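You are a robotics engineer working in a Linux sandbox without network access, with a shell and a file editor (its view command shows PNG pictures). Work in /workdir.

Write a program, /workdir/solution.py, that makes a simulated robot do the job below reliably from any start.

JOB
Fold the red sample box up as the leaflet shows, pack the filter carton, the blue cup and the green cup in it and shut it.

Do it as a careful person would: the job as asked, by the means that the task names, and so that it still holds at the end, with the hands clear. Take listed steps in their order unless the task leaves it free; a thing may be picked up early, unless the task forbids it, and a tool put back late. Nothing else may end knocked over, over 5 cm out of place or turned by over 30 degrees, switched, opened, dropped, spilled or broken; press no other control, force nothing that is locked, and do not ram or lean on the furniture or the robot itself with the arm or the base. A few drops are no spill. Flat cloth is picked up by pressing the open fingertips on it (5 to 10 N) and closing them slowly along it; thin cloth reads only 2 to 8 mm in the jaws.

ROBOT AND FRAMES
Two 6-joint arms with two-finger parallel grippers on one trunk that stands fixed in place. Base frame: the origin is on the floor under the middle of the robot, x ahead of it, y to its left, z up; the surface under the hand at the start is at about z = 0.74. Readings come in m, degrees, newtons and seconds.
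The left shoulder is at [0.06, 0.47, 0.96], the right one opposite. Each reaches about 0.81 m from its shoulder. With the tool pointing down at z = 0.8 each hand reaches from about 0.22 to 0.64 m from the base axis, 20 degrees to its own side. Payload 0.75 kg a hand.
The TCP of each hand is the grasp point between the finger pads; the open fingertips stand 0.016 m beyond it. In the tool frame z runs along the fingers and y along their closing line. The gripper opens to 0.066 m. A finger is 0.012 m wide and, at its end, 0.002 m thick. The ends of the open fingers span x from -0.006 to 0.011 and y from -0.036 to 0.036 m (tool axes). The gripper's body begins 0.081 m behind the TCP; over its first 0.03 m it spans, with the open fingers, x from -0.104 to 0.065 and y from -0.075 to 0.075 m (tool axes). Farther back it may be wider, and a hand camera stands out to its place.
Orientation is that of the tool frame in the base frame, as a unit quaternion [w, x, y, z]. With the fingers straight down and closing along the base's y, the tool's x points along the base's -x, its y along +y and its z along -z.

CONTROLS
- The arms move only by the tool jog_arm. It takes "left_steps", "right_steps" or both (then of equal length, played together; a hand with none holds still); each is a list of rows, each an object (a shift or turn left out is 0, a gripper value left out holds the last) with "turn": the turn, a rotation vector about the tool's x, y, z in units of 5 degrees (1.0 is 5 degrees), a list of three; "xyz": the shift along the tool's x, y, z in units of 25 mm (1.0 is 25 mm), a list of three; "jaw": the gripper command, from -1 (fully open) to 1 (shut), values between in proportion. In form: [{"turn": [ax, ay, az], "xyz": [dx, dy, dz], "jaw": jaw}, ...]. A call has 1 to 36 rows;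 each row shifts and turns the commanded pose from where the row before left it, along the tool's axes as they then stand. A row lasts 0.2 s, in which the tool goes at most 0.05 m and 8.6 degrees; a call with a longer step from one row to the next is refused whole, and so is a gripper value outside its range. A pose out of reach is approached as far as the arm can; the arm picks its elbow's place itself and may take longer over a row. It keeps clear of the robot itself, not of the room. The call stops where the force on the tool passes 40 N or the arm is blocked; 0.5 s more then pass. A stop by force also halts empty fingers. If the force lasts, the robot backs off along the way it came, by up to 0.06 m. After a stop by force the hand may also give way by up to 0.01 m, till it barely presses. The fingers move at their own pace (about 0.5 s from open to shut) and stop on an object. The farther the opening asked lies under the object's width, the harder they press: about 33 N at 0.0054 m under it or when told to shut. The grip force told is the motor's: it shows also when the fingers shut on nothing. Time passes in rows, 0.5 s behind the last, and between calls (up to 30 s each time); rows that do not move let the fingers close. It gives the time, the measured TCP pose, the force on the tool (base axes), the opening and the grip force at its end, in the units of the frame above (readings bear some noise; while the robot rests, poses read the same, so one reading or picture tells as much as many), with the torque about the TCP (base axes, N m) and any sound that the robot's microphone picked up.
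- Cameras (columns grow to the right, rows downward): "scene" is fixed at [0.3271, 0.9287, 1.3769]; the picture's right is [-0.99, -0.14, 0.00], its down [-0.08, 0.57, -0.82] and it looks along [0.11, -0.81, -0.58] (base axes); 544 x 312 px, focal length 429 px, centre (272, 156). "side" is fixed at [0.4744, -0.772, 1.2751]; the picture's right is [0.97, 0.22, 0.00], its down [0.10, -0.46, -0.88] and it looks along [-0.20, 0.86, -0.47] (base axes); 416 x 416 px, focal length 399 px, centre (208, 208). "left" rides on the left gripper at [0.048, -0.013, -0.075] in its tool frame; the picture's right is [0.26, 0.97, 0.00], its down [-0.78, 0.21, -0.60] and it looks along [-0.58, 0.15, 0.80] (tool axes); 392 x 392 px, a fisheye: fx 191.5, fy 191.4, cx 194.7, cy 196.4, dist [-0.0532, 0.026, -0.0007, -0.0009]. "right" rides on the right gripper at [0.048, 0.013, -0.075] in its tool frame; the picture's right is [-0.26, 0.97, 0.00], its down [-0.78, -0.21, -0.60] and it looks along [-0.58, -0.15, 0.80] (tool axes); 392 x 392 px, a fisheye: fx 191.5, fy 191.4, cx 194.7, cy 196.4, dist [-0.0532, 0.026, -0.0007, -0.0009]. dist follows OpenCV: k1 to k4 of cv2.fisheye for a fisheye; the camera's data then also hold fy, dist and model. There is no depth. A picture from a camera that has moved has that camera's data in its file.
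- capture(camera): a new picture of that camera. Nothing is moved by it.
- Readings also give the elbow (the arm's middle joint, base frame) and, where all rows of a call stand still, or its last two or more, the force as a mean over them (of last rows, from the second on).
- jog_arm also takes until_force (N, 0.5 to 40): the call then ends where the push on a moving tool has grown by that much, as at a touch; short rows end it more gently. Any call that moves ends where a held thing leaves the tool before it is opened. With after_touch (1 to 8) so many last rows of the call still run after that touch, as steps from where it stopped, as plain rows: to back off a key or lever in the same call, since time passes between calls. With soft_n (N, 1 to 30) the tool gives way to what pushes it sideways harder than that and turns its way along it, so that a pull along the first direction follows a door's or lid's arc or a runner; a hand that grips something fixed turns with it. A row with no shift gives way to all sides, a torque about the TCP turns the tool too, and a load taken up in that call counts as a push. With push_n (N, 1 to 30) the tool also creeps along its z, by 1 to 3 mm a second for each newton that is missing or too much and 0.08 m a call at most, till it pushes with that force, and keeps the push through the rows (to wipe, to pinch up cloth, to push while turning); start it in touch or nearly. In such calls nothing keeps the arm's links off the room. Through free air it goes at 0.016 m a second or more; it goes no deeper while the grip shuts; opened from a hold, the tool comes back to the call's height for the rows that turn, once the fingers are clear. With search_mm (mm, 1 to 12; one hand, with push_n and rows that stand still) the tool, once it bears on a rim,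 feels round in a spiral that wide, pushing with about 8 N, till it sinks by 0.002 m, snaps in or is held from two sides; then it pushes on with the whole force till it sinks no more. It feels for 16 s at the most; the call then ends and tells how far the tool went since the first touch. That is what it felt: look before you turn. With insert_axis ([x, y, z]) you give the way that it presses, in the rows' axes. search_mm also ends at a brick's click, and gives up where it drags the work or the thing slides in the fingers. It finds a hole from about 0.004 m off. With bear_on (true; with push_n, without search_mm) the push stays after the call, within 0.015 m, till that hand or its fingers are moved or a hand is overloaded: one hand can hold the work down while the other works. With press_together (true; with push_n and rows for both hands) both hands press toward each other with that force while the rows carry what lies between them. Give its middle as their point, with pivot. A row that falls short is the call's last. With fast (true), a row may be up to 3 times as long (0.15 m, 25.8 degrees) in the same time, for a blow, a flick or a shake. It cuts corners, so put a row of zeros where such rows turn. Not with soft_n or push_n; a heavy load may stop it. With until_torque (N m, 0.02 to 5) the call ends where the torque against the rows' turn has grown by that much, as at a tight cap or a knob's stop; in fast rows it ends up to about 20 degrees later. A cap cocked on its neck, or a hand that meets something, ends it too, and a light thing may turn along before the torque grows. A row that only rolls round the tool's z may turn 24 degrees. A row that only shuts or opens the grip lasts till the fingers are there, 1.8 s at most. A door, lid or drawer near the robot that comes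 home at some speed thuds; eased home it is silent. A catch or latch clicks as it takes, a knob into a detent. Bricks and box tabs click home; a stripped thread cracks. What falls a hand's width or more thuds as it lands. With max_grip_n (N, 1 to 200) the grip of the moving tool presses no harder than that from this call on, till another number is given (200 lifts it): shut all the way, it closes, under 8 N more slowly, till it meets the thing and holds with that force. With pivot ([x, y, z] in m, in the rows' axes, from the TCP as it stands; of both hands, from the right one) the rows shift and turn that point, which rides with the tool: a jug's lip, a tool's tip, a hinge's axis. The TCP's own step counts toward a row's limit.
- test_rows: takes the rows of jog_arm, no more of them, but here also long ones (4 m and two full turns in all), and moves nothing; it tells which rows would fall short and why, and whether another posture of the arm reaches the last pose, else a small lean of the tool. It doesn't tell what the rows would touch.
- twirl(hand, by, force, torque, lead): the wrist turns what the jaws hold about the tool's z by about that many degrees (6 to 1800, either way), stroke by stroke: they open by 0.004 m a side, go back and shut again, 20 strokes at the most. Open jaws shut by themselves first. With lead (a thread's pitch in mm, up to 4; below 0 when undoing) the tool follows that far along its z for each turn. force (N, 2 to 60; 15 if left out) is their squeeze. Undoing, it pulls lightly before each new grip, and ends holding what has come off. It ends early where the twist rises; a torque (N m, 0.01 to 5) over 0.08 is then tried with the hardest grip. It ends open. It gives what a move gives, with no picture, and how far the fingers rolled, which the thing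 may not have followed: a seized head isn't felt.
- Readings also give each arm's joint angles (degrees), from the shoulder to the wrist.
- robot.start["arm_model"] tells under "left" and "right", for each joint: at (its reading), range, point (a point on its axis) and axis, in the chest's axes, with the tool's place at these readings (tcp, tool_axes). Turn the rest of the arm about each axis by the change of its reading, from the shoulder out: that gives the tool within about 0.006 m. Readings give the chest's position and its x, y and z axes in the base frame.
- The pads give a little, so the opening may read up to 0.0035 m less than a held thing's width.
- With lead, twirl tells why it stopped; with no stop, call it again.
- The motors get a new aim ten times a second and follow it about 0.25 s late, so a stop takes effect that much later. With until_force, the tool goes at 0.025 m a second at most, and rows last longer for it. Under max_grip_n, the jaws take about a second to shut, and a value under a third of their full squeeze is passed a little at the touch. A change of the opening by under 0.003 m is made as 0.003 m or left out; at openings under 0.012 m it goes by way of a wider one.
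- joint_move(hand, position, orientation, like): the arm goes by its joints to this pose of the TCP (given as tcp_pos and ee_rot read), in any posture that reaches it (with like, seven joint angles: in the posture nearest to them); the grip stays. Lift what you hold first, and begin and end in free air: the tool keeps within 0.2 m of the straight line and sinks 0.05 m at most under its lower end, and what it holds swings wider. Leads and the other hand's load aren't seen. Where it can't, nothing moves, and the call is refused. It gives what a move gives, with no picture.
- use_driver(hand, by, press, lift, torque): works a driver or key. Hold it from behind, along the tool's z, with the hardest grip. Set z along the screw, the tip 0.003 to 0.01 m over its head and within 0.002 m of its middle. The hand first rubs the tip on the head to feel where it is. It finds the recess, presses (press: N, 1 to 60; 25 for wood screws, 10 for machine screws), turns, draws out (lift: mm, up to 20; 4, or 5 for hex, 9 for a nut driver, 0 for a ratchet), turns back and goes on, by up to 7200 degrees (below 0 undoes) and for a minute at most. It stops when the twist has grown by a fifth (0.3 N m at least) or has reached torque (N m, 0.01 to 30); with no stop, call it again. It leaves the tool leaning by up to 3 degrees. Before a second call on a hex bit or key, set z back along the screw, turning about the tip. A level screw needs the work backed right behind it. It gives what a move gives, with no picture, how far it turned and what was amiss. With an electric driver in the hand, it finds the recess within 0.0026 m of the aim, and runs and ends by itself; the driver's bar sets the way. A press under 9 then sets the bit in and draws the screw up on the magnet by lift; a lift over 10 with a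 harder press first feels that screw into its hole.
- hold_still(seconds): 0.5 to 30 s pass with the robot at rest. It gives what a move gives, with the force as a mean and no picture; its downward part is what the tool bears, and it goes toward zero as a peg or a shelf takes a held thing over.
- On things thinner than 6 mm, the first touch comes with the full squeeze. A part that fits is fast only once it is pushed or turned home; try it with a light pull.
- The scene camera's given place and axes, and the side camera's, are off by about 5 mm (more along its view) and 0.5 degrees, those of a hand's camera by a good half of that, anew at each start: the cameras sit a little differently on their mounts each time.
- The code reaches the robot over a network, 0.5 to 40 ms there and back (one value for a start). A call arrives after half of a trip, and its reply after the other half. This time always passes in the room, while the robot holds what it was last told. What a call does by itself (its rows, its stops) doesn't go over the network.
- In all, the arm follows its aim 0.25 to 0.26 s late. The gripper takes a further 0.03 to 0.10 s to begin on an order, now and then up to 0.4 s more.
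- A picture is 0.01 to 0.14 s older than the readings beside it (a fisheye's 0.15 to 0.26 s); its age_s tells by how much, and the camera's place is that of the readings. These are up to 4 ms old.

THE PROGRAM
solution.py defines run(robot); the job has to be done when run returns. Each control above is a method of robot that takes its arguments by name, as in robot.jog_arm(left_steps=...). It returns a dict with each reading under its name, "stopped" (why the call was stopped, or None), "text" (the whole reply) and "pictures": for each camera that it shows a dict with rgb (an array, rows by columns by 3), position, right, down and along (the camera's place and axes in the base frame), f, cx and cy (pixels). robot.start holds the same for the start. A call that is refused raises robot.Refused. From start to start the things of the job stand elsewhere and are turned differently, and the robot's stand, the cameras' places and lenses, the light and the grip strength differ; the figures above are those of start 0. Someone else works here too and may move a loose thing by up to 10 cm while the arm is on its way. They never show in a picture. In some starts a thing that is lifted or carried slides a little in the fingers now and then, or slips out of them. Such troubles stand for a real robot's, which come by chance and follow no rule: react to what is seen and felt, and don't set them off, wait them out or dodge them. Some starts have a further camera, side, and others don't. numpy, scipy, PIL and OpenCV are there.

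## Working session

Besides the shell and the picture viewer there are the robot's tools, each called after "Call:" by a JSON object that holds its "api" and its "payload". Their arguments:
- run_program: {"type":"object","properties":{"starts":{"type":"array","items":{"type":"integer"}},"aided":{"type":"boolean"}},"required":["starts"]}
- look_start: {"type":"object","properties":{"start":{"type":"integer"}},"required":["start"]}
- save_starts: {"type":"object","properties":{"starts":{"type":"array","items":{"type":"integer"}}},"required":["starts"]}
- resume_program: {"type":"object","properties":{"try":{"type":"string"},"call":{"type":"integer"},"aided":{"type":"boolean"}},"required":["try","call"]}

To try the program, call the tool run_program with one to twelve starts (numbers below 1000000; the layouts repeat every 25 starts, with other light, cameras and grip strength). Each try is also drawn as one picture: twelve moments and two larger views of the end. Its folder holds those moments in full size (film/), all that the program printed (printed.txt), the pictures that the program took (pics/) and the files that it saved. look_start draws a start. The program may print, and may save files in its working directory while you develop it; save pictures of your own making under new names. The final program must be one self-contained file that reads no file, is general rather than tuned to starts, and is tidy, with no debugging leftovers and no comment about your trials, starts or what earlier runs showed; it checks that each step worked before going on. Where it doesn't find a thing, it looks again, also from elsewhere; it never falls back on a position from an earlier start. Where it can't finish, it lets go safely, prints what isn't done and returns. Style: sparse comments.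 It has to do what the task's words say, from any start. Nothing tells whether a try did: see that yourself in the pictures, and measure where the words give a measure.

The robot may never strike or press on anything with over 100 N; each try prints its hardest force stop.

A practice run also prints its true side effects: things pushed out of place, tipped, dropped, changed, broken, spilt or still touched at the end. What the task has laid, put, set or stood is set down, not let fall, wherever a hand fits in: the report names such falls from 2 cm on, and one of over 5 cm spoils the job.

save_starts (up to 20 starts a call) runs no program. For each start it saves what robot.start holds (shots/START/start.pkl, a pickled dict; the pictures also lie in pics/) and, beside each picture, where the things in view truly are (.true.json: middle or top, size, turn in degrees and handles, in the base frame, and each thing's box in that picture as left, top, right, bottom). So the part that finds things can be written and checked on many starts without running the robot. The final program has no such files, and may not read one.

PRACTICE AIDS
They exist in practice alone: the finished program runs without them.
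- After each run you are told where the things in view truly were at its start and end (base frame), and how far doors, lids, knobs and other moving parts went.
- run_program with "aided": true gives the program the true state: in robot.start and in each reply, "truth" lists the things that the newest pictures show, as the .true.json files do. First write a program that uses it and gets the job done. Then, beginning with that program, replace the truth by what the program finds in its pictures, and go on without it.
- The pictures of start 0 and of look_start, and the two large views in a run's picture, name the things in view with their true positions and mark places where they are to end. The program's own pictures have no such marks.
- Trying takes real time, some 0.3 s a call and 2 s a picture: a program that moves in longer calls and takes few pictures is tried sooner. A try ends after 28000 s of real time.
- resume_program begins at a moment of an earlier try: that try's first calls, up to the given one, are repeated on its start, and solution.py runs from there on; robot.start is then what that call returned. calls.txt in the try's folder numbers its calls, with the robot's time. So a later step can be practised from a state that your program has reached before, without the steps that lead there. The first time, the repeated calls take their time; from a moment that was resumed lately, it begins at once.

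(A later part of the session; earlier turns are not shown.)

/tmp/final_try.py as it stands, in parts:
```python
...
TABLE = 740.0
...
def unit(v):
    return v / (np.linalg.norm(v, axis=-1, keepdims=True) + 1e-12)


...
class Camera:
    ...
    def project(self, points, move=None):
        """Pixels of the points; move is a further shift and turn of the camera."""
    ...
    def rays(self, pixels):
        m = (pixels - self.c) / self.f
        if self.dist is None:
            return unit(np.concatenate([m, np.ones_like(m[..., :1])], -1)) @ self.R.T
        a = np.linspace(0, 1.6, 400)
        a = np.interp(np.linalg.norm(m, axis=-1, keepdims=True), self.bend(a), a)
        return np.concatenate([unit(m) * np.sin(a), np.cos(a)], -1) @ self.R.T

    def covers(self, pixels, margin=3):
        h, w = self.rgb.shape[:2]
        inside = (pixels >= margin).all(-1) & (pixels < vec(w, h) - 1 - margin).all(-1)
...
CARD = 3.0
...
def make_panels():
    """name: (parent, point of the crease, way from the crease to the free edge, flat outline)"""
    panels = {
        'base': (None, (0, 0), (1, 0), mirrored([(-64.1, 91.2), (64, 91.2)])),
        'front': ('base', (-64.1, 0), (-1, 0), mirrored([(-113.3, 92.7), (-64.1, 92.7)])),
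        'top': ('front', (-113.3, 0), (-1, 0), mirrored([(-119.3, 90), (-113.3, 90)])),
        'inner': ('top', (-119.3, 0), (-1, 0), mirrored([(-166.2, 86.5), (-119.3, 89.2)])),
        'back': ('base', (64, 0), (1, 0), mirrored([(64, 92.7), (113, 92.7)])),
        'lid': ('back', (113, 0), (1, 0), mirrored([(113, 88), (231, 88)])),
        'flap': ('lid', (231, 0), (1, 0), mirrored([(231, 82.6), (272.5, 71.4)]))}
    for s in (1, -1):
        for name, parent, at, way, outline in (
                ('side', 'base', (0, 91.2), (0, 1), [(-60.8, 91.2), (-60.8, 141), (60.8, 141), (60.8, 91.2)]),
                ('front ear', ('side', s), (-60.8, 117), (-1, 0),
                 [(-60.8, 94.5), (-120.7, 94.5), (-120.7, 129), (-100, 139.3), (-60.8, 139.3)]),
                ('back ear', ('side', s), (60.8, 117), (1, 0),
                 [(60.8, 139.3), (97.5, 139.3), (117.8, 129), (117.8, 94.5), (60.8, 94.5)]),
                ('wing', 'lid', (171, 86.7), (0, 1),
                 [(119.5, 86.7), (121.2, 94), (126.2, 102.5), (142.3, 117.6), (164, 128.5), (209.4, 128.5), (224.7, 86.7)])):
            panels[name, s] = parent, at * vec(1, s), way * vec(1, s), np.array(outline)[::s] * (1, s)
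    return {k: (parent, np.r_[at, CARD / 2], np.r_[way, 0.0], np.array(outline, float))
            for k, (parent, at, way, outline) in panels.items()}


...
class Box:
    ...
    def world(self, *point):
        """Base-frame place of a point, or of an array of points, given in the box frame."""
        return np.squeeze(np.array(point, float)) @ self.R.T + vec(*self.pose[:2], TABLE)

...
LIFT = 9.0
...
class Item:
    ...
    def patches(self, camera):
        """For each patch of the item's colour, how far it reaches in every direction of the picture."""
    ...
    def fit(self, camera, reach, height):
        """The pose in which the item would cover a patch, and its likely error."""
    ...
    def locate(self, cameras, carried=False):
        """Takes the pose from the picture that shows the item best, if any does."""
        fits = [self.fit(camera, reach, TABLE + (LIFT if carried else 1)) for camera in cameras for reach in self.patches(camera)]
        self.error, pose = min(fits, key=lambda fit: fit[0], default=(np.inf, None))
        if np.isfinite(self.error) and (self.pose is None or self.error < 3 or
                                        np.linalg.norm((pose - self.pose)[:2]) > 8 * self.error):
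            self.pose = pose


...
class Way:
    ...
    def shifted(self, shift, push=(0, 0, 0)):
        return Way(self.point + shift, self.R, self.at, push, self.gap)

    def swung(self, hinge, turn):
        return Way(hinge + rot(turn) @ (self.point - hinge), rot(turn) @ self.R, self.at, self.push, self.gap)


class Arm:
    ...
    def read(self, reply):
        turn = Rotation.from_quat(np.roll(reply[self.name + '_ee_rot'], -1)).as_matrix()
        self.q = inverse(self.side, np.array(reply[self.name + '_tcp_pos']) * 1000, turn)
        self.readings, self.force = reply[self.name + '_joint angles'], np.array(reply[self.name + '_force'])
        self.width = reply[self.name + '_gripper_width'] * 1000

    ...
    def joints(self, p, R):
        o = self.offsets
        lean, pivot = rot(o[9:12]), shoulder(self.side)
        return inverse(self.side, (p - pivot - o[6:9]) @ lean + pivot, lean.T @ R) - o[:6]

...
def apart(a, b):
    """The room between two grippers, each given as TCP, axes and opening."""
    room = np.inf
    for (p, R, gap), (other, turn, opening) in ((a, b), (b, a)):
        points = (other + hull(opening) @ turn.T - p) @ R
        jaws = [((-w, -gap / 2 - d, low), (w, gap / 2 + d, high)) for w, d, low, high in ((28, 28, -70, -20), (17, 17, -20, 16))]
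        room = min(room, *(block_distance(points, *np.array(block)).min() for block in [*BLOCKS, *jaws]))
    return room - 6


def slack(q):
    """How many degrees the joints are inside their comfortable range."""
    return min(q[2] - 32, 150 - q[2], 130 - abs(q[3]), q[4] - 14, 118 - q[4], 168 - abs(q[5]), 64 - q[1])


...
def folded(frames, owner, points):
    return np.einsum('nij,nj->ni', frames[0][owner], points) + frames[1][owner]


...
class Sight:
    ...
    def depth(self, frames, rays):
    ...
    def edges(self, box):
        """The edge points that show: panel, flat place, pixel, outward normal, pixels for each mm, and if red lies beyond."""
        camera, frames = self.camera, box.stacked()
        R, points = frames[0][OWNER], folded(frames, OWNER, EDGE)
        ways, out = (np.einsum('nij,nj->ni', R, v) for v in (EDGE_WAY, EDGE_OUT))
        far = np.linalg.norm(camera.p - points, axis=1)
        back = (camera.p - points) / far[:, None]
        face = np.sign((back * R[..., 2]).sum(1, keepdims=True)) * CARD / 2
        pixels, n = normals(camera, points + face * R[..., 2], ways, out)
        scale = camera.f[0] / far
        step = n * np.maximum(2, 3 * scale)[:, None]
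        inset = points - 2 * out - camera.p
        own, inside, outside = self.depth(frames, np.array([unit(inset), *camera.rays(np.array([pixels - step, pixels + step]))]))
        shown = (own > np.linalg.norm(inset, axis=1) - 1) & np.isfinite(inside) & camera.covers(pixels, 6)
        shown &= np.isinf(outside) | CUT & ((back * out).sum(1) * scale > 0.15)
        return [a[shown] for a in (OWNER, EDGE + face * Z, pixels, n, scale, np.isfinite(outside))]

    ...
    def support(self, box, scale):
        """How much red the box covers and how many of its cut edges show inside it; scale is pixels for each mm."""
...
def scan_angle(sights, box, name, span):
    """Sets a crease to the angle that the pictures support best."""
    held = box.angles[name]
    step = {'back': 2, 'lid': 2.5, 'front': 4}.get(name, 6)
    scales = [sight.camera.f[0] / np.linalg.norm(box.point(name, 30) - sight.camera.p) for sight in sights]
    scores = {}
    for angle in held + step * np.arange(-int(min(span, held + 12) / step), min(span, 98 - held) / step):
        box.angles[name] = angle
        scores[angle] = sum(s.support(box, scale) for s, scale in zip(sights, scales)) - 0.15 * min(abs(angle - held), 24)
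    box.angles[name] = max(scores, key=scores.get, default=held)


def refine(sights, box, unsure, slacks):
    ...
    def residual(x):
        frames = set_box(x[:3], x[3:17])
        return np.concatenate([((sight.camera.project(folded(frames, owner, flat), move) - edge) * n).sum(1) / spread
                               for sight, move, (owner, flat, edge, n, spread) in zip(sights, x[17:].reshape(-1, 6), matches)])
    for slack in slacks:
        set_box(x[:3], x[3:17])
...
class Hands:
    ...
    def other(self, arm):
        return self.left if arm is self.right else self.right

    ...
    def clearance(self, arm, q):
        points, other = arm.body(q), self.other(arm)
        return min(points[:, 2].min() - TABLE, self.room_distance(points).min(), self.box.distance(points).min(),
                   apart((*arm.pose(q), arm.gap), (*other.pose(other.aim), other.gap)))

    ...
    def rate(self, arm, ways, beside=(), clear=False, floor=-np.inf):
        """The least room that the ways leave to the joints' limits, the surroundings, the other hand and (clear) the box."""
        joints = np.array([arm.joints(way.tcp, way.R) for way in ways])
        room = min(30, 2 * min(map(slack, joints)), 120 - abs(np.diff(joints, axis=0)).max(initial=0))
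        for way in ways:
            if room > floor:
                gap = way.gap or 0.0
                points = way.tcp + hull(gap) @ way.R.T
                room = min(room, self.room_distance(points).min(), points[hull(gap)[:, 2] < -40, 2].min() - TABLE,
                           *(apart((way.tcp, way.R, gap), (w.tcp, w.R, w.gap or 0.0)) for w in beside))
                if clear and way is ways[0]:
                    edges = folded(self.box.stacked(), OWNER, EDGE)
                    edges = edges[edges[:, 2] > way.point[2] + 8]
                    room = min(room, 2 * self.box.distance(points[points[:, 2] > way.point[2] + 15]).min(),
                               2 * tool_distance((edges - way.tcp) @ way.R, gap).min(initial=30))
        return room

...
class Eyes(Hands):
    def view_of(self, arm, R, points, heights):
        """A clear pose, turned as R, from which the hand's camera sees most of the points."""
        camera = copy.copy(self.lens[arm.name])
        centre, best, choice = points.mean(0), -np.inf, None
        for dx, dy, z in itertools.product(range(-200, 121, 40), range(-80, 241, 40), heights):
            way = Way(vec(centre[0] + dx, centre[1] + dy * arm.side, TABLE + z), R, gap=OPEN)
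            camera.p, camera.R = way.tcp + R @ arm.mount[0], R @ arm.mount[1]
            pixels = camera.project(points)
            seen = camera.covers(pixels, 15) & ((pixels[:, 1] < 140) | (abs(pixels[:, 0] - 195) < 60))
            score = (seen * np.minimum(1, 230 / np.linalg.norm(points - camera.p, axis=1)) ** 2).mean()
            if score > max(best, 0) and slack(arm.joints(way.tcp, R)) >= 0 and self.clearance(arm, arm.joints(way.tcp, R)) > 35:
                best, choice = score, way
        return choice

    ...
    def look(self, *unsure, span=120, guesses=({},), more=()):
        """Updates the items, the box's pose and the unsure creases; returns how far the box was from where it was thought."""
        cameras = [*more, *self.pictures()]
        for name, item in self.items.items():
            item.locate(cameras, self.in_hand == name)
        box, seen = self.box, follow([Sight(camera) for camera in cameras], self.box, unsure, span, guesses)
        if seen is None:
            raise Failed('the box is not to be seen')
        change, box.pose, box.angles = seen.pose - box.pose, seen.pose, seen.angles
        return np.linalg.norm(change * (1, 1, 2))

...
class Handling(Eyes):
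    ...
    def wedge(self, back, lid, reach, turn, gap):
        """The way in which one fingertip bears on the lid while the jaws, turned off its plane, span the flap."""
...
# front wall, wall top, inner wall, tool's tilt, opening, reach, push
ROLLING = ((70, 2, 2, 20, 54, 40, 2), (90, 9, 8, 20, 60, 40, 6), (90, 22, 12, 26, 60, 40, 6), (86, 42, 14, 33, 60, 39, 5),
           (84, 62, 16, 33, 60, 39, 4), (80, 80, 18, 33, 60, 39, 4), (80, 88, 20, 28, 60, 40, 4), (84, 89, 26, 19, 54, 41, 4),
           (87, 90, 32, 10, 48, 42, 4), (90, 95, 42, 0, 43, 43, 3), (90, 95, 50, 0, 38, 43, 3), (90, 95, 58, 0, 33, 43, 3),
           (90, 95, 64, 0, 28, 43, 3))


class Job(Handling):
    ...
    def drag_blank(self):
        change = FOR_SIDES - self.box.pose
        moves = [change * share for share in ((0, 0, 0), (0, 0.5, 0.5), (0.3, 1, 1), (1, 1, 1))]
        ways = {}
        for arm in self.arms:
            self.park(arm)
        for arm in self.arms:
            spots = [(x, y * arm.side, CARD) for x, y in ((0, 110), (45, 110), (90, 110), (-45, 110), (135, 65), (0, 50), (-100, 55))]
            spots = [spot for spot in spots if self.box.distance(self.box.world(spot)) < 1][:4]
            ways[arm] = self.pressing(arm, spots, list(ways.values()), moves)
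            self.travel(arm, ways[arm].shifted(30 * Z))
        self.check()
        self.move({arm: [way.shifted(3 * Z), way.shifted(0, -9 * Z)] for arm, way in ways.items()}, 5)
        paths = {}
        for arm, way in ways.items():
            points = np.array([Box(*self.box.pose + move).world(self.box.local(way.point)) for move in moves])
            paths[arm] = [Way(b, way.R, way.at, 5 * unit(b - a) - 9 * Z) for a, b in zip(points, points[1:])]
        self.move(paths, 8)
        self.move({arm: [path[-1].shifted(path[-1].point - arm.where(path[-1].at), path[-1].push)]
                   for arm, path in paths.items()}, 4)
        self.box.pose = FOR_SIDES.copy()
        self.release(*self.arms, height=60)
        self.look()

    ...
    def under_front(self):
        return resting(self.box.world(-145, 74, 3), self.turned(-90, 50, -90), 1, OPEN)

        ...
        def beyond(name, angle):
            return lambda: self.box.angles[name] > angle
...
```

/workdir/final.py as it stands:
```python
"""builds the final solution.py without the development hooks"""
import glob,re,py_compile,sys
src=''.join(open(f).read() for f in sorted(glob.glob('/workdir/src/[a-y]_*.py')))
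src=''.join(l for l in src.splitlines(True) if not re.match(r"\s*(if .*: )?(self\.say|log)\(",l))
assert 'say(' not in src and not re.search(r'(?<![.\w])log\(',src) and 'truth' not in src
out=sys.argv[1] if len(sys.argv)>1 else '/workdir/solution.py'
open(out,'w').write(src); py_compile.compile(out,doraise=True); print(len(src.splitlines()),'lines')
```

```bash
cd /workdir && sed -n 1320,1752p /tmp/final_try.py
```

```text
            if arm.width < 40:
                break
        else:
            self.wait(6)
        self.move({arm: [way.shifted(0, -8 * Z)]})
        self.grip(arm, arm.width + 6, 17)
        self.move({arm: [way.shifted(4 * Z)]})
        self.grip(arm, 62)
        self.move({arm: [way.shifted(-55 * way.R[:, 2])]})
        self.box.angles[name] = 20.0
        self.look(name)

    def fold_side(self, arm):
        name, other = ('side', arm.side), self.other(arm)
        for least in (16, 14, 14, 12):
            if not self.lies_at(FOR_SIDES, (25, 35, 12)):
                self.drag_blank()
            if self.box.angles[name] < least:
                self.prise(name)
        if self.box.angles[name] < 9:
            raise Failed('the side slipped off the fingertip')
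        self.park(arm)
        spots, leans = [(0, y * other.side, CARD) for y in (24, 36, 48)], ((-80, -100, -55), (28, 35, 20), (-170, 45, -45, -90))
        self.press(other, self.pressing(other, spots, self.sweeping(arm, 20)[1::2], leans=leans), 15)
        self.travel(arm, self.sweeping(arm, max(self.box.angles[name], 19))[0].shifted(self.box.R @ Y * 18 * arm.side))
        self.check(name)
        if self.box.angles[name] < 11:
            raise Failed('the side is too low for a finger')
        ways = self.sweeping(arm, max(self.box.angles[name] - 3, 14))
        self.move({arm: ways[:-4]}, 5)
        for way in ways[-4:]:
            if np.linalg.norm(arm.force) < 28:
                self.move({arm: [way]}, 5)
        self.wait(10)
        self.move({arm: [self.against(name, {name: a}, ways[0].R, arm.side, ways[0].gap, reach, push=push)
                         for a, reach, push in ((120, 40, 0), (100, 40, 0), (80, 40, -8), (80, 80, -10))]}, 8)
        self.release(other, height=60)
        self.box.angles[name] = 79.0
        self.look(name)

    def ear_twisting(self, name, lean, flip):
        side = 'side', name[1]
        return [self.pinching(name, {name: a, side: UPRIGHT} if i else {}, 38, 3 * name[1], lean * name[1], flip)
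                for i, a in enumerate(np.linspace(self.box.angles[name], 146, 9))]

    def fold_ear(self, name):
        arm, other = self.arms[::name[1]]
        self.fetch(max(FOR_EARS, key=lambda pose: min(13, self.room_distance(Box(*pose).world(RIM)).min())), (7, 8, 3))
        option = self.choose(arm, lambda *o: self.ear_twisting(name, *o)[::2], (105, 90, 75, 118), (1, -1))
        spots = [(x, y * other.side, CARD) for x, y in ((150, 75), (130, 75), (170, 60), (110, 40))]
        hold = self.pressing(other, spots, self.ear_twisting(name, *option)[::2])
        self.park(arm)
        self.press(other, hold, 15)
        self.clamp(arm, lambda: self.ear_twisting(name, *option)[0], ('side', name[1]), name)
        ways = self.ear_twisting(name, *option)
        self.move({arm: ways[1:]})
        self.wait(10)
        self.move({arm: ways[-2:-5:-1]})
        self.unclamp(arm)
        self.release(other, height=60)
        self.box.angles.update({name: 85.0, ('side', name[1]): 85.0})
        self.look(name, ('side', name[1]))

    def raising(self):
        return [self.against('inner', {'front': front, 'top': 3, 'inner': 3}, self.turned(azimuth, tilt, -90), 1, OPEN,
                             reach, slide, 3) for front, azimuth, tilt, reach, slide in RAISING]

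    def rolling(self, stops=ROLLING):
        return [self.against('inner', {'front': front, 'top': top, 'inner': inner}, self.turned(0, tilt, -90), -1, gap,
                             reach, 44, push) for front, top, inner, tilt, gap, reach, push in stops]

    def hold_base(self):
        """The right hand holds the base down, clear of the left hand and of the inner wall's swing."""
        self.press(self.right, resting(self.box.world(13, -42, CARD), self.turned(129, 21, -55)), 17)

    def under_front(self):
        return resting(self.box.world(-145, 74, 3), self.turned(-90, 50, -90), 1, OPEN)

    def raise_front(self):
        """The right hand tips the box, so that a left finger gets under the front wall and can push it up."""
        left, right, box = self.left, self.right, self.box
        self.hold_side(FOR_FRONT)
        outside = box.R @ Y * 30 + 3 * Z
        self.travel(left, self.under_front().shifted(outside + 20 * Z))
        self.look()
        level = Way(*right.pose(right.aim))
        self.move({left: [self.under_front().shifted(outside)], right: [level.swung(box.world(272, 0, 0), box.R @ Y * 4.5)]}, 5)
        self.settle(left, 1.5)
        self.move({left: [self.under_front()]}, 5)
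        self.move({right: [level]}, 5)
        self.unclamp(right)
        self.hold_base()
        self.look()
        self.move({left: self.raising()}, 5)
        self.wait(3)
        self.move({left: [self.against('inner', {'front': front}, self.turned(0, 20, -90), 1, OPEN, reach, 44, push)
                          for front, reach, push in ((70, 37, 0), (52, 40, -8), (52, 75, -8))]})
        box.angles['front'] = 52.0
        self.look('front')

    def roll_in(self):
        """Rolls the inner wall over and pinches it to the front wall."""
        left, right, box = self.left, self.right, self.box
        front, top, inner = (box.angles[name] for name in ('front', 'top', 'inner'))
        stops = [(front, top, inner, 8, 50, 42, -7)]
        if top + inner > 25:
            # With the inner wall bent already, the other finger has to set the front wall upright.
            stops = [(front, top, inner, 30, 62, 42, -7), (max(front, 68), top, inner, 30, 58, 40, 2), (84, top, inner, 30, 56, 40, 2)]
        ways = self.rolling(stops + [stop for stop in ROLLING if stop[1] + stop[2] > top + inner or top + inner < 25])
        self.travel(left, ways[0].shifted(25 * Z))
        for way in ways:
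            hold = 8 + 1.5 * np.linalg.norm(way.push)
            self.move({left: [way], right: [right.holding.shifted(0, -hold * Z - 0.7 * way.push * (1, 1, 0))]}, 4)
        self.grip(left, 0)

    def rock(self):
        """Shears the pinched walls against each other, which drives the tabs down."""
        for tilt in (7, -2, 7, -2):
            way = Way(self.box.world(-65.6, 44, 9), self.turned(0, tilt, -90), tip(1, self.left.width), gap=0)
            self.move({self.left: [way]}, rest=2)

    def press_in(self):
        """Presses on the wall top, the fingertips' broad side across it, while the pinch is eased and rocked."""
        left, right, box = self.left, self.right, self.box
        box.angles.update(front=90, top=70, inner=110)
        spots, across = [(-59.5, y, 54) for y in (-60, -70, -50)], ((-90 - box.pose[2],), (20, 14, 26), (90, -90))
        self.press(right, self.pressing(right, spots, [Way(*left.pose(left.aim), gap=14.0)], leans=across), 22)
        for _ in range(4):
            self.grip(left, 14)
            if 'click' in self.sounds:
                self.wait(8)
                break
            self.grip(left, 0)
            self.rock()
        self.release(right)

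    def fold_front(self):
        left, right, box = self.left, self.right, self.box
        if box.angles['front'] < 43:
            self.raise_front()
        else:
            self.fetch(FOR_FRONT, (8, 15, 8))
            self.hold_base()
        self.sounds = ''
        self.roll_in()
        self.rock()
        self.release(right, height=70)
        self.press_in()
        self.unclamp(left, 60)
        box.angles.update({'front': 90, 'top': 88, 'inner': 91, ('side', 1): 89, ('side', -1): 89,
                           ('front ear', 1): 90, ('front ear', -1): 90})
        self.park(right)
        self.look('front')
        if 'click' not in self.sounds:
            raise Failed('the tabs did not click')

    def hold_front(self, pose):
        if self.left.width > 12:
            self.clamp(self.left, self.front_grip, depth=55, thick=8.3)
        self.slide(self.left, self.front_grip, pose)

    def back_raising(self, lean, flip):
        ways = [self.pinching('flap', {'back': back}, 24, -45, lean, flip) for back in (0, 10, 20, 30, 45, 60, 75, 90)]
        return self.pitched(ways)

    def pitched(self, ways):
        hinge = self.box.world(-65.5, 0, 0)
        return [way.swung(hinge, self.box.R @ Y * -pitch) for way, pitch in zip(ways, (16, 12, 6, 0, 0, 0, 0, 0))]

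    def raise_back(self):
        """The left hand tips the box, so that the right can take the flap and swing the back wall up by it."""
        left, right = self.left, self.right
        self.hold_front(FOR_BACK)
        option = self.choose(right, self.back_raising, (-30, -45, -15), (1, -1), beside=[self.front_grip()])
        start = self.back_raising(*option)[0]
        start.gap = 56.0
        self.travel(right, start.shifted(-40 * start.R[:, 2]))
        self.look('back')
        ways, holds = self.back_raising(*option), self.pitched([Way(*left.pose(left.aim))] * 8)
        self.move({left: holds[:1]})
        self.move({right: ways[:1]}, 8)
        self.grip(right, 0)
        self.move({left: holds[1:], right: ways[1:]}, 10)
        self.wait(8)
        self.move({right: ways[-2:-4:-1]})
        self.unclamp(right)
        self.box.angles['back'] = 40.0
        self.look('back')

    def wing_twisting(self, side, lean, flip, back):
        name, start = ('wing', side), self.box.angles['back']
        return [self.pinching(name, {name: a, 'back': start + (back - start) * min(a / 80, 1)}, 36, 30, lean, flip)
                for a in np.linspace(self.box.angles[name], 145, 9)]

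    def fold_wing(self, side):
        name, right = ('wing', side), self.right
        self.park(right)
        self.hold_front(FOR_BACK if side < 0 else FOR_FAR_WING)
        option = self.choose(right, lambda *o: self.wing_twisting(side, *o), (60, 70), (1, -1), (55, 70, 88),
                             beside=[self.front_grip()])
        self.clamp(right, lambda: self.wing_twisting(side, *option)[0], 'back', name, gap=54.0)
        ways = self.wing_twisting(side, *option)
        self.move({right: ways[1:]})
        self.wait(12)
        self.move({right: ways[-2:-5:-1]})
        self.unclamp(right)
        self.box.angles[name] = 85.0
        self.look('back', name)

    def flap_twisting(self, lean, flip):
        back, lid, flap = (self.box.angles[name] for name in ('back', 'lid', 'flap'))
        return [self.pinching('flap', {'back': back + (30 - back) * t, 'lid': lid, 'flap': flap + (118 - flap) * t},
                              24, -30, lean, flip) for t in np.linspace(0, 1, 7)]

    def fold_flap(self):
        right = self.right
        self.park(right)
        self.hold_front(FOR_FLAP)
        option = self.choose(right, self.flap_twisting, (-30, -45, -15), (1, -1), beside=[self.front_grip()])
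        self.clamp(right, lambda: self.flap_twisting(*option)[0], 'back', 'flap', gap=54.0)
        ways = self.flap_twisting(*option)
        self.move({right: ways[1:]})
        self.wait(8)
        self.move({right: ways[-2:-4:-1]})
        self.unclamp(right)
        self.box.angles['flap'] = 65.0
        self.look('back', 'flap')

    def wedging(self):
        back, lid = self.box.angles['back'], self.box.angles['lid']
        start = self.wedge(back, lid, 100, 0, OPEN)
        off = start.R[:, 1] * -8
        return [start.shifted(off - 45 * start.R[:, 2]), start.shifted(off), start,
                self.wedge(max(back, 60), max(lid, 4), 102, 22, OPEN), self.wedge(78, max(lid, 7), 105, 44, 60)]

    def lid_pressing(self, lid, push, azimuth, tilt, roll, slide):
        return self.against('lid', {'back': 90, 'lid': lid}, self.turned(azimuth, tilt, roll), 0, 0, 80, slide, push)

    def carry_lid(self):
        """The right hand squeezes flap and lid to a wedge and carries it over, till the flap is behind the front wall."""
        left, right, box = self.left, self.right, self.box
        self.park(right)
        self.hold_front(FOR_LID)
        self.travel(right, self.wedging()[0])
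        self.check('back', 'flap')
        self.move({right: self.wedging()[1:]}, 6)
        lid = max(box.angles['lid'], 7)
        self.move({right: [self.wedge(78, lid, *stop) for stop in
                           ((105, 44, 44), (102, 38, 39), (99, 31, 34), (96, 24, 28), (93, 18, 22))]}, 1.5, 2)
        self.move({right: [self.wedge(88, max(lid, 16), 93, 18, 22)]}, 6)
        self.unclamp(left, 50, -14)
        box.angles.update(back=88, lid=max(lid, 16), flap=130)
        self.park(left)
        self.move({right: [self.wedge(90, lid, 93, 18, 22) for lid in (30, 45, 60, 76)]}, 6)
        self.settle(right)
        box.angles.update(back=90, lid=76)

    def shut(self):
        """The left hand takes the lid over from the right and presses it home till its crease has settled."""
        left, right, box = self.left, self.right, self.box
        wedge, self.items = [], {}
        if box.angles['back'] + box.angles['lid'] < 160:
            self.carry_lid()
            wedge = [Way(*right.pose(right.aim), gap=28.0)]
            wedge.append(wedge[0].shifted(-45 * wedge[0].R[:, 2]))
        option = self.choose(left, lambda *o: [self.lid_pressing(a, 0, *o) for a in (72, 90)],
                             (-70, -90, -110), (40, 30), (0, 90, -90), (50, 62), beside=wedge)
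        self.travel(left, self.lid_pressing(box.angles['lid'], -30, *option))
        self.check('lid')
        self.move({left: [self.lid_pressing(box.angles['lid'], push, *option) for push in (0, 3)]}, 5)
        if wedge:
            self.grip(right, 28)
            self.move({right: wedge[1:]}, 5)
        self.move({left: [self.lid_pressing(a, 2, *option) for a in (86, 91)]}, 3)
        self.settle(left)
        box.angles.update(lid=90, flap=90)
        self.park(right)
        self.wait(12)
        self.release(left)
        self.park(left)
        self.look('back', 'lid')

    def arm_for(self, name):
        return self.right if self.items[name].round else self.left

    def carrying(self, name, spot, heading, turn, tilt, lean):
        """The ways over an item, round it, and with it set down on the spot."""
        arm, item = self.arm_for(name), self.items[name]
        facing = np.degrees(np.arctan2(*(item.pose[:2] - shoulder(arm.side)[:2])[::-1]))
        azimuth = turn + (facing if item.round else item.pose[2] + 180 * round((facing - item.pose[2]) / 180))
        up, R, width = 7 if item.round else 12 + abs(lean) / 4, rot(X * lean) @ tool(0, tilt), item.size[1]
        start = Way(item.place + Z * up, rz(azimuth) @ R, tip(0, 0), gap=min(width + 22, OPEN))
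        end = Way(spot + Z * (up + 1), rz(heading) @ R, tip(0, 0), gap=width + (4 if item.round else 8 + abs(lean) / 3))
        return [start.shifted(-55 * start.R[:, 2]), start, end]

    def pick_up(self, name, spot, headings):
        """Grips an item in a way in which it can be set down on the spot, the tool facing one of the headings."""
        arm, item = self.arm_for(name), self.items[name]
        plan = functools.partial(self.carrying, name, spot)
        turns, leans = ((0, 30, -30, 60, -60, 90, -90), (0,)) if item.round else ((0, 180), (0, 12, -12, 22, -22))
        for _ in range(4):
            self.in_hand = name
            option = self.choose(arm, plan, headings, turns, (0, 15, -15, 30, -30, 42), leans, enough=15)
            self.in_hand = None
            before = plan(*option)[0]
            self.travel(arm, before)
            self.look()
            above, start, end = plan(*option)
            if np.linalg.norm(above.tcp - before.tcp) < 12 and np.linalg.norm(rotvec(above.R @ before.R.T)) < 12:
                break
        if item.error > 4:
            item.pose = None
            raise Failed(f'the {name} is not under the hand')
        self.move({arm: [above.shifted(10 * start.R[:, 2]), start]}, 8)
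        self.settle(arm)
        self.grip(arm, 0, 10)
        if not -14 < arm.width - item.size[1] < 3 + abs(option[-1]) / 3:
            raise Failed(f'the jaws missed the {name}')
        arm.carrying, self.in_hand, start.gap = True, name, None
        return start, end

    def carry(self, name, start, end):
        """Carries the item in the jaws low over the table, till it hangs over the end."""
        arm, item = self.arm_for(name), self.items[name]
        path = np.linspace(start.point, end.point, 30)
        lift = LIFT if all(o.distance(path).min() > 55 for o in self.items.values() if o is not item) else 42
        self.move({arm: [start.shifted(lift * Z), end.shifted(lift * Z), end.shifted(LIFT * Z)]}, 14)
        self.settle(arm)
        item.pose = np.r_[end.point[:2], item.pose[2] + rotvec(end.R @ start.R.T)[2]]

    def set_down(self, name, end, opening):
        arm, item = self.arm_for(name), self.items[name]
        self.move({arm: [end]}, 6, 1)
        arm.carrying, self.in_hand, item.pose = False, None, None
        self.grip(arm, opening)
        self.move({arm: [end.shifted(-65 * end.R[:, 2])]})
        self.grip(arm, OPEN)
        self.look()

    def is_aside(self, name):
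        item = self.items[name]
        if item.pose is None:
            return False
        x, y, _ = item.pose
        return y < max(-495, min(-450, -450 - (x - 400))) if item.round else y > 260 and x < 410

    def put_aside(self, name):
        arm, others = self.arm_for(name), [self.box] + [item for n, item in self.items.items() if n != name]
        spots = sorted(ASIDE[arm.name], key=lambda spot: -min(50, *(o.distance(vec(*spot, TABLE)) for o in others)))
        start, end = self.pick_up(name, vec(*spots[0], TABLE), np.array([0, -40, 40, -80, 80]) * arm.side)
        opening, end.gap = end.gap, None
        self.carry(name, start, end)
        self.set_down(name, end, opening)

    def is_packed(self, name):
        item = self.items[name]
        return item.pose is not None and (abs(self.box.local(item.place)[:2]) < (45, 70)).all()

    def pack(self, name):
        arm, item, box = self.arm_for(name), self.items[name], self.box
        if self.left.width < 12 or not self.lies_at(FOR_PACKING, (25, 30, 15)):
            self.hold_front(FOR_PACKING)
            self.unclamp(self.left, 55)
        self.park(self.other(arm))
        self.look()
        (x, y), pose = PLACES[name], box.pose.copy()
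        start, end = self.pick_up(name, box.world(x, y, CARD), pose[2] + (vec(90, -90) if item.round else vec(0, 180)))
        opening, end.gap = end.gap, None
        beside = end.shifted(box.world(10, 165 * arm.side, 0) - Box(*pose).world(x, y, CARD))
        self.carry(name, start, beside)
        self.look()
        if not self.lies_at(pose, (14, 14, 7)):
            raise Failed('the box has moved')
        # The item may sit off the middle of the jaws.
        turn = 0 if item.round else (box.pose[2] - item.pose[2] + 90) % 180 - 90
        end = beside.swung(item.place, Z * turn).shifted(box.world(x, y, CARD) - item.place)
        self.move({arm: [beside.shifted(65 * Z), end.shifted(62 * Z), end.shifted(38 * Z)]}, 14)
        self.settle(arm)
        self.set_down(name, end, opening)

    def steps(self):
        """What is to be done, how to do it, how to tell that it is done, and the creases that it may change."""
        def beyond(name, angle):
            return lambda: self.box.angles[name] > angle
        call, hinges = functools.partial, ('back', 'lid', 'flap')
        for name in sorted(SIZES, key=lambda n: self.items[n].pose[1]):
            yield f'move the {name} aside', call(self.put_aside, name), call(self.is_aside, name), ()
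        yield 'bring the blank within reach', self.drag_blank, call(self.lies_at, FOR_SIDES, (10, 14, 5)), ()
        for arm in self.arms:
            side = 'side', arm.side
            yield f'fold the {arm.name} side', call(self.fold_side, arm), beyond(side, 70), (side,)
        for ear in (('back ear', 1), ('front ear', 1), ('back ear', -1), ('front ear', -1)):
            yield f'fold the {ear[0]}s', call(self.fold_ear, ear), beyond(ear, 79), (ear, ('side', ear[1]))
        yield 'lock the front wall', self.fold_front, beyond('front', 80), ('front', 'top', 'inner')
        yield 'raise the back wall', self.raise_back, beyond('back', 28), hinges
        for wing in (('wing', -1), ('wing', 1)):
            yield 'fold the wings', call(self.fold_wing, wing[1]), beyond(wing, 74), ('back', wing)
        yield 'fold the flap', self.fold_flap, beyond('flap', 50), hinges
        for name in [*SIZES] * 2:
            yield f'pack the {name}', call(self.pack, name), call(self.is_packed, name), ()
        yield 'shut the lid', self.shut, lambda: self.box.angles['back'] + self.box.angles['lid'] > 175, hinges

    def ensure(self, step, done, creases):
        """Does a step unless it is done; after trouble lets go, looks anew and tries again."""
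        reason = 'the step does not hold'
        for attempt in range(ATTEMPTS + 1):
            try:
                if attempt:
                    self.let_go()
                    self.inspect(creases)
                if not done() and attempt < ATTEMPTS:
                    step()
                if done():
                    return
            except (Failed, self.robot.Refused) as trouble:
                reason = trouble
        raise Failed(reason)


def run(robot):
    job, undone = Job(robot), ['find the blank and the things', 'fold, pack and shut the box']
    try:
        job.survey()
        steps = list(job.steps())
        while steps:
            undone = [step[0] for step in steps]
            job.ensure(*steps.pop(0)[1:])
    except (Failed, robot.Refused) as trouble:
        with contextlib.suppress(Failed, robot.Refused):
            job.let_go()
        print(f'Gave up ({trouble}). Not done:', '; '.join(dict.fromkeys(undone)))
    else:
        print('The box is folded, packed and shut.')
```

```bash
cd /workdir && rm -rf old/src_093 && cp -r src old/src_093 && cat ed.py && cat > /tmp/wrap.py <<'EOF'
import glob
subs = [
("""                 [(119.5, 86.7), (121.2, 94), (126.2, 102.5), (142.3, 117.6), (164, 128.5), (209.4, 128.5), (224.7, 86.7)])):
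""","""                 [(119.5, 86.7), (121.2, 94), (126.2, 102.5), (142.3, 117.6), (164, 128.5), (209.4, 128.5),
                  (224.7, 86.7)])):
"""),
("""        fits = [self.fit(camera, reach, TABLE + (LIFT if carried else 1)) for camera in cameras for reach in self.patches(camera)]
""","""        fits = [self.fit(camera, reach, TABLE + (LIFT if carried else 1))
                for camera in cameras for reach in self.patches(camera)]
"""),
("""        jaws = [((-w, -gap / 2 - d, low), (w, gap / 2 + d, high)) for w, d, low, high in ((28, 28, -70, -20), (17, 17, -20, 16))]
""","""        jaws = [((-w, -gap / 2 - d, low), (w, gap / 2 + d, high))
                for w, d, low, high in ((28, 28, -70, -20), (17, 17, -20, 16))]
"""),
('''        """The edge points that show: panel, flat place, pixel, outward normal, pixels for each mm, and if red lies beyond."""
''','''        """The edge points that show: panel, flat place, pixel, normal, pixels for each mm, and if red lies beyond."""
'''),
("""        own, inside, outside = self.depth(frames, np.array([unit(inset), *camera.rays(np.array([pixels - step, pixels + step]))]))
""","""        own, inside, outside = self.depth(
            frames, np.array([unit(inset), *camera.rays(np.array([pixels - step, pixels + step]))]))
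"""),
("""        scores[angle] = sum(s.support(box, scale) for s, scale in zip(sights, scales)) - 0.15 * min(abs(angle - held), 24)
""","""        scores[angle] = (sum(s.support(box, scale) for s, scale in zip(sights, scales))
                         - 0.15 * min(abs(angle - held), 24))
"""),
("""        return np.concatenate([((sight.camera.project(folded(frames, owner, flat), move) - edge) * n).sum(1) / spread
                               for sight, move, (owner, flat, edge, n, spread) in zip(sights, x[17:].reshape(-1, 6), matches)])
""","""        return np.concatenate([
            ((sight.camera.project(folded(frames, owner, flat), move) - edge) * n).sum(1) / spread
            for sight, move, (owner, flat, edge, n, spread) in zip(sights, x[17:].reshape(-1, 6), matches)])
"""),
('''        """The least room that the ways leave to the joints' limits, the surroundings, the other hand and (clear) the box."""
''','''        """The least room that the ways leave to joint limits, surroundings, the other hand and (clear) the box."""
'''),
("""            if score > max(best, 0) and slack(arm.joints(way.tcp, R)) >= 0 and self.clearance(arm, arm.joints(way.tcp, R)) > 35:
""","""            if (score > max(best, 0) and slack(arm.joints(way.tcp, R)) >= 0
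                    and self.clearance(arm, arm.joints(way.tcp, R)) > 35):
"""),
('''        """Updates the items, the box's pose and the unsure creases; returns how far the box was from where it was thought."""
''','''        """Updates the items, the box's pose and the unsure creases; returns how much the pose has changed."""
'''),
("""ROLLING = ((70, 2, 2, 20, 54, 40, 2), (90, 9, 8, 20, 60, 40, 6), (90, 22, 12, 26, 60, 40, 6), (86, 42, 14, 33, 60, 39, 5),
           (84, 62, 16, 33, 60, 39, 4), (80, 80, 18, 33, 60, 39, 4), (80, 88, 20, 28, 60, 40, 4), (84, 89, 26, 19, 54, 41, 4),
           (87, 90, 32, 10, 48, 42, 4), (90, 95, 42, 0, 43, 43, 3), (90, 95, 50, 0, 38, 43, 3), (90, 95, 58, 0, 33, 43, 3),
           (90, 95, 64, 0, 28, 43, 3))
""","""ROLLING = ((70, 2, 2, 20, 54, 40, 2), (90, 9, 8, 20, 60, 40, 6), (90, 22, 12, 26, 60, 40, 6),
           (86, 42, 14, 33, 60, 39, 5), (84, 62, 16, 33, 60, 39, 4), (80, 80, 18, 33, 60, 39, 4),
           (80, 88, 20, 28, 60, 40, 4), (84, 89, 26, 19, 54, 41, 4), (87, 90, 32, 10, 48, 42, 4),
           (90, 95, 42, 0, 43, 43, 3), (90, 95, 50, 0, 38, 43, 3), (90, 95, 58, 0, 33, 43, 3),
           (90, 95, 64, 0, 28, 43, 3))
"""),
("""            spots = [(x, y * arm.side, CARD) for x, y in ((0, 110), (45, 110), (90, 110), (-45, 110), (135, 65), (0, 50), (-100, 55))]
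""","""            spots = [(x, y * arm.side, CARD)
                     for x, y in ((0, 110), (45, 110), (90, 110), (-45, 110), (135, 65), (0, 50), (-100, 55))]
"""),
("""        spots, leans = [(0, y * other.side, CARD) for y in (24, 36, 48)], ((-80, -100, -55), (28, 35, 20), (-170, 45, -45, -90))
""","""        spots = [(0, y * other.side, CARD) for y in (24, 36, 48)]
        leans = (-80, -100, -55), (28, 35, 20), (-170, 45, -45, -90)
"""),
("""        self.move({left: [self.under_front().shifted(outside)], right: [level.swung(box.world(272, 0, 0), box.R @ Y * 4.5)]}, 5)
""","""        self.move({left: [self.under_front().shifted(outside)],
                   right: [level.swung(box.world(272, 0, 0), box.R @ Y * 4.5)]}, 5)
"""),
("""            stops = [(front, top, inner, 30, 62, 42, -7), (max(front, 68), top, inner, 30, 58, 40, 2), (84, top, inner, 30, 56, 40, 2)]
""","""            stops = [(front, top, inner, 30, 62, 42, -7), (max(front, 68), top, inner, 30, 58, 40, 2),
                     (84, top, inner, 30, 56, 40, 2)]
"""),
("""        self.move({right: [self.wedge(78, lid, *stop) for stop in
""","""        self.move({right: [self.wedge(78, lid, *stop) for stop in
"""),
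]
files = {f: open(f).read() for f in sorted(glob.glob('/workdir/src/[a-y]_*.py'))}
for a, b in subs:
    hits = [f for f, s in files.items() if a in s]
    if len(hits) != 1:
        print('MISS', len(hits), a[:90]); continue
    files[hits[0]] = files[hits[0]].replace(a, b)
for f, s in files.items():
    open(f, 'w').write(s)
EOF
python3 /tmp/wrap.py; python3 final.py /tmp/final_new.py; awk 'length>120{print FILENAME": "FNR": "length": "$0}' /tmp/final_new.py; python3 - <<'EOF'
import ast, difflib
a=ast.unparse(ast.parse(open('/tmp/final_try.py').read())).splitlines()
b=ast.unparse(ast.parse(open('/tmp/final_new.py').read())).splitlines()
for l in difflib.unified_diff(a,b,lineterm='',n=0): print(l[:200])
EOF
python3 -m pyflakes /tmp/final_new.py 2>&1 | head
```

```text
class F:
    def __init__(s,n): s.p='/workdir/src/'+n; s.s=open(s.p).read()
    def sub(s,a,b):
        assert s.s.count(a)==1,(a,s.s.count(a)); s.s=s.s.replace(a,b); return s
    def between(s,a,b,new):
        assert s.s.count(a)==1,(a,s.s.count(a)); i=s.s.index(a); j=s.s.index(b,i) if b else len(s.s); s.s=s.s[:i]+new+s.s[j:]; return s
    def save(s): open(s.p,'w').write(s.s)
1764 lines
/tmp/final_new.py: 1571: 122:         """The right hand squeezes flap and lid to a wedge and carries it over, till the flap is behind the front wall."""
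--- 
+++ 
@@ -567 +567 @@
-        """The edge points that show: panel, flat place, pixel, outward normal, pixels for each mm, and if red lies beyond."""
+        """The edge points that show: panel, flat place, pixel, normal, pixels for each mm, and if red lies beyond."""
@@ -840 +840 @@
-        """The least room that the ways leave to the joints' limits, the surroundings, the other hand and (clear) the box."""
+        """The least room that the ways leave to joint limits, surroundings, the other hand and (clear) the box."""
@@ -895 +895 @@
-        """Updates the items, the box's pose and the unsure creases; returns how far the box was from where it was thought."""
+        """Updates the items, the box's pose and the unsure creases; returns how much the pose has changed."""
@@ -1194 +1194,2 @@
-        spots, leans = ([(0, y * other.side, CARD) for y in (24, 36, 48)], ((-80, -100, -55), (28, 35, 20), (-170, 45, -45, -90)))
+        spots = [(0, y * other.side, CARD) for y in (24, 36, 48)]
+        leans = ((-80, -100, -55), (28, 35, 20), (-170, 45, -45, -90))
python3.13: No module named pyflakes
```

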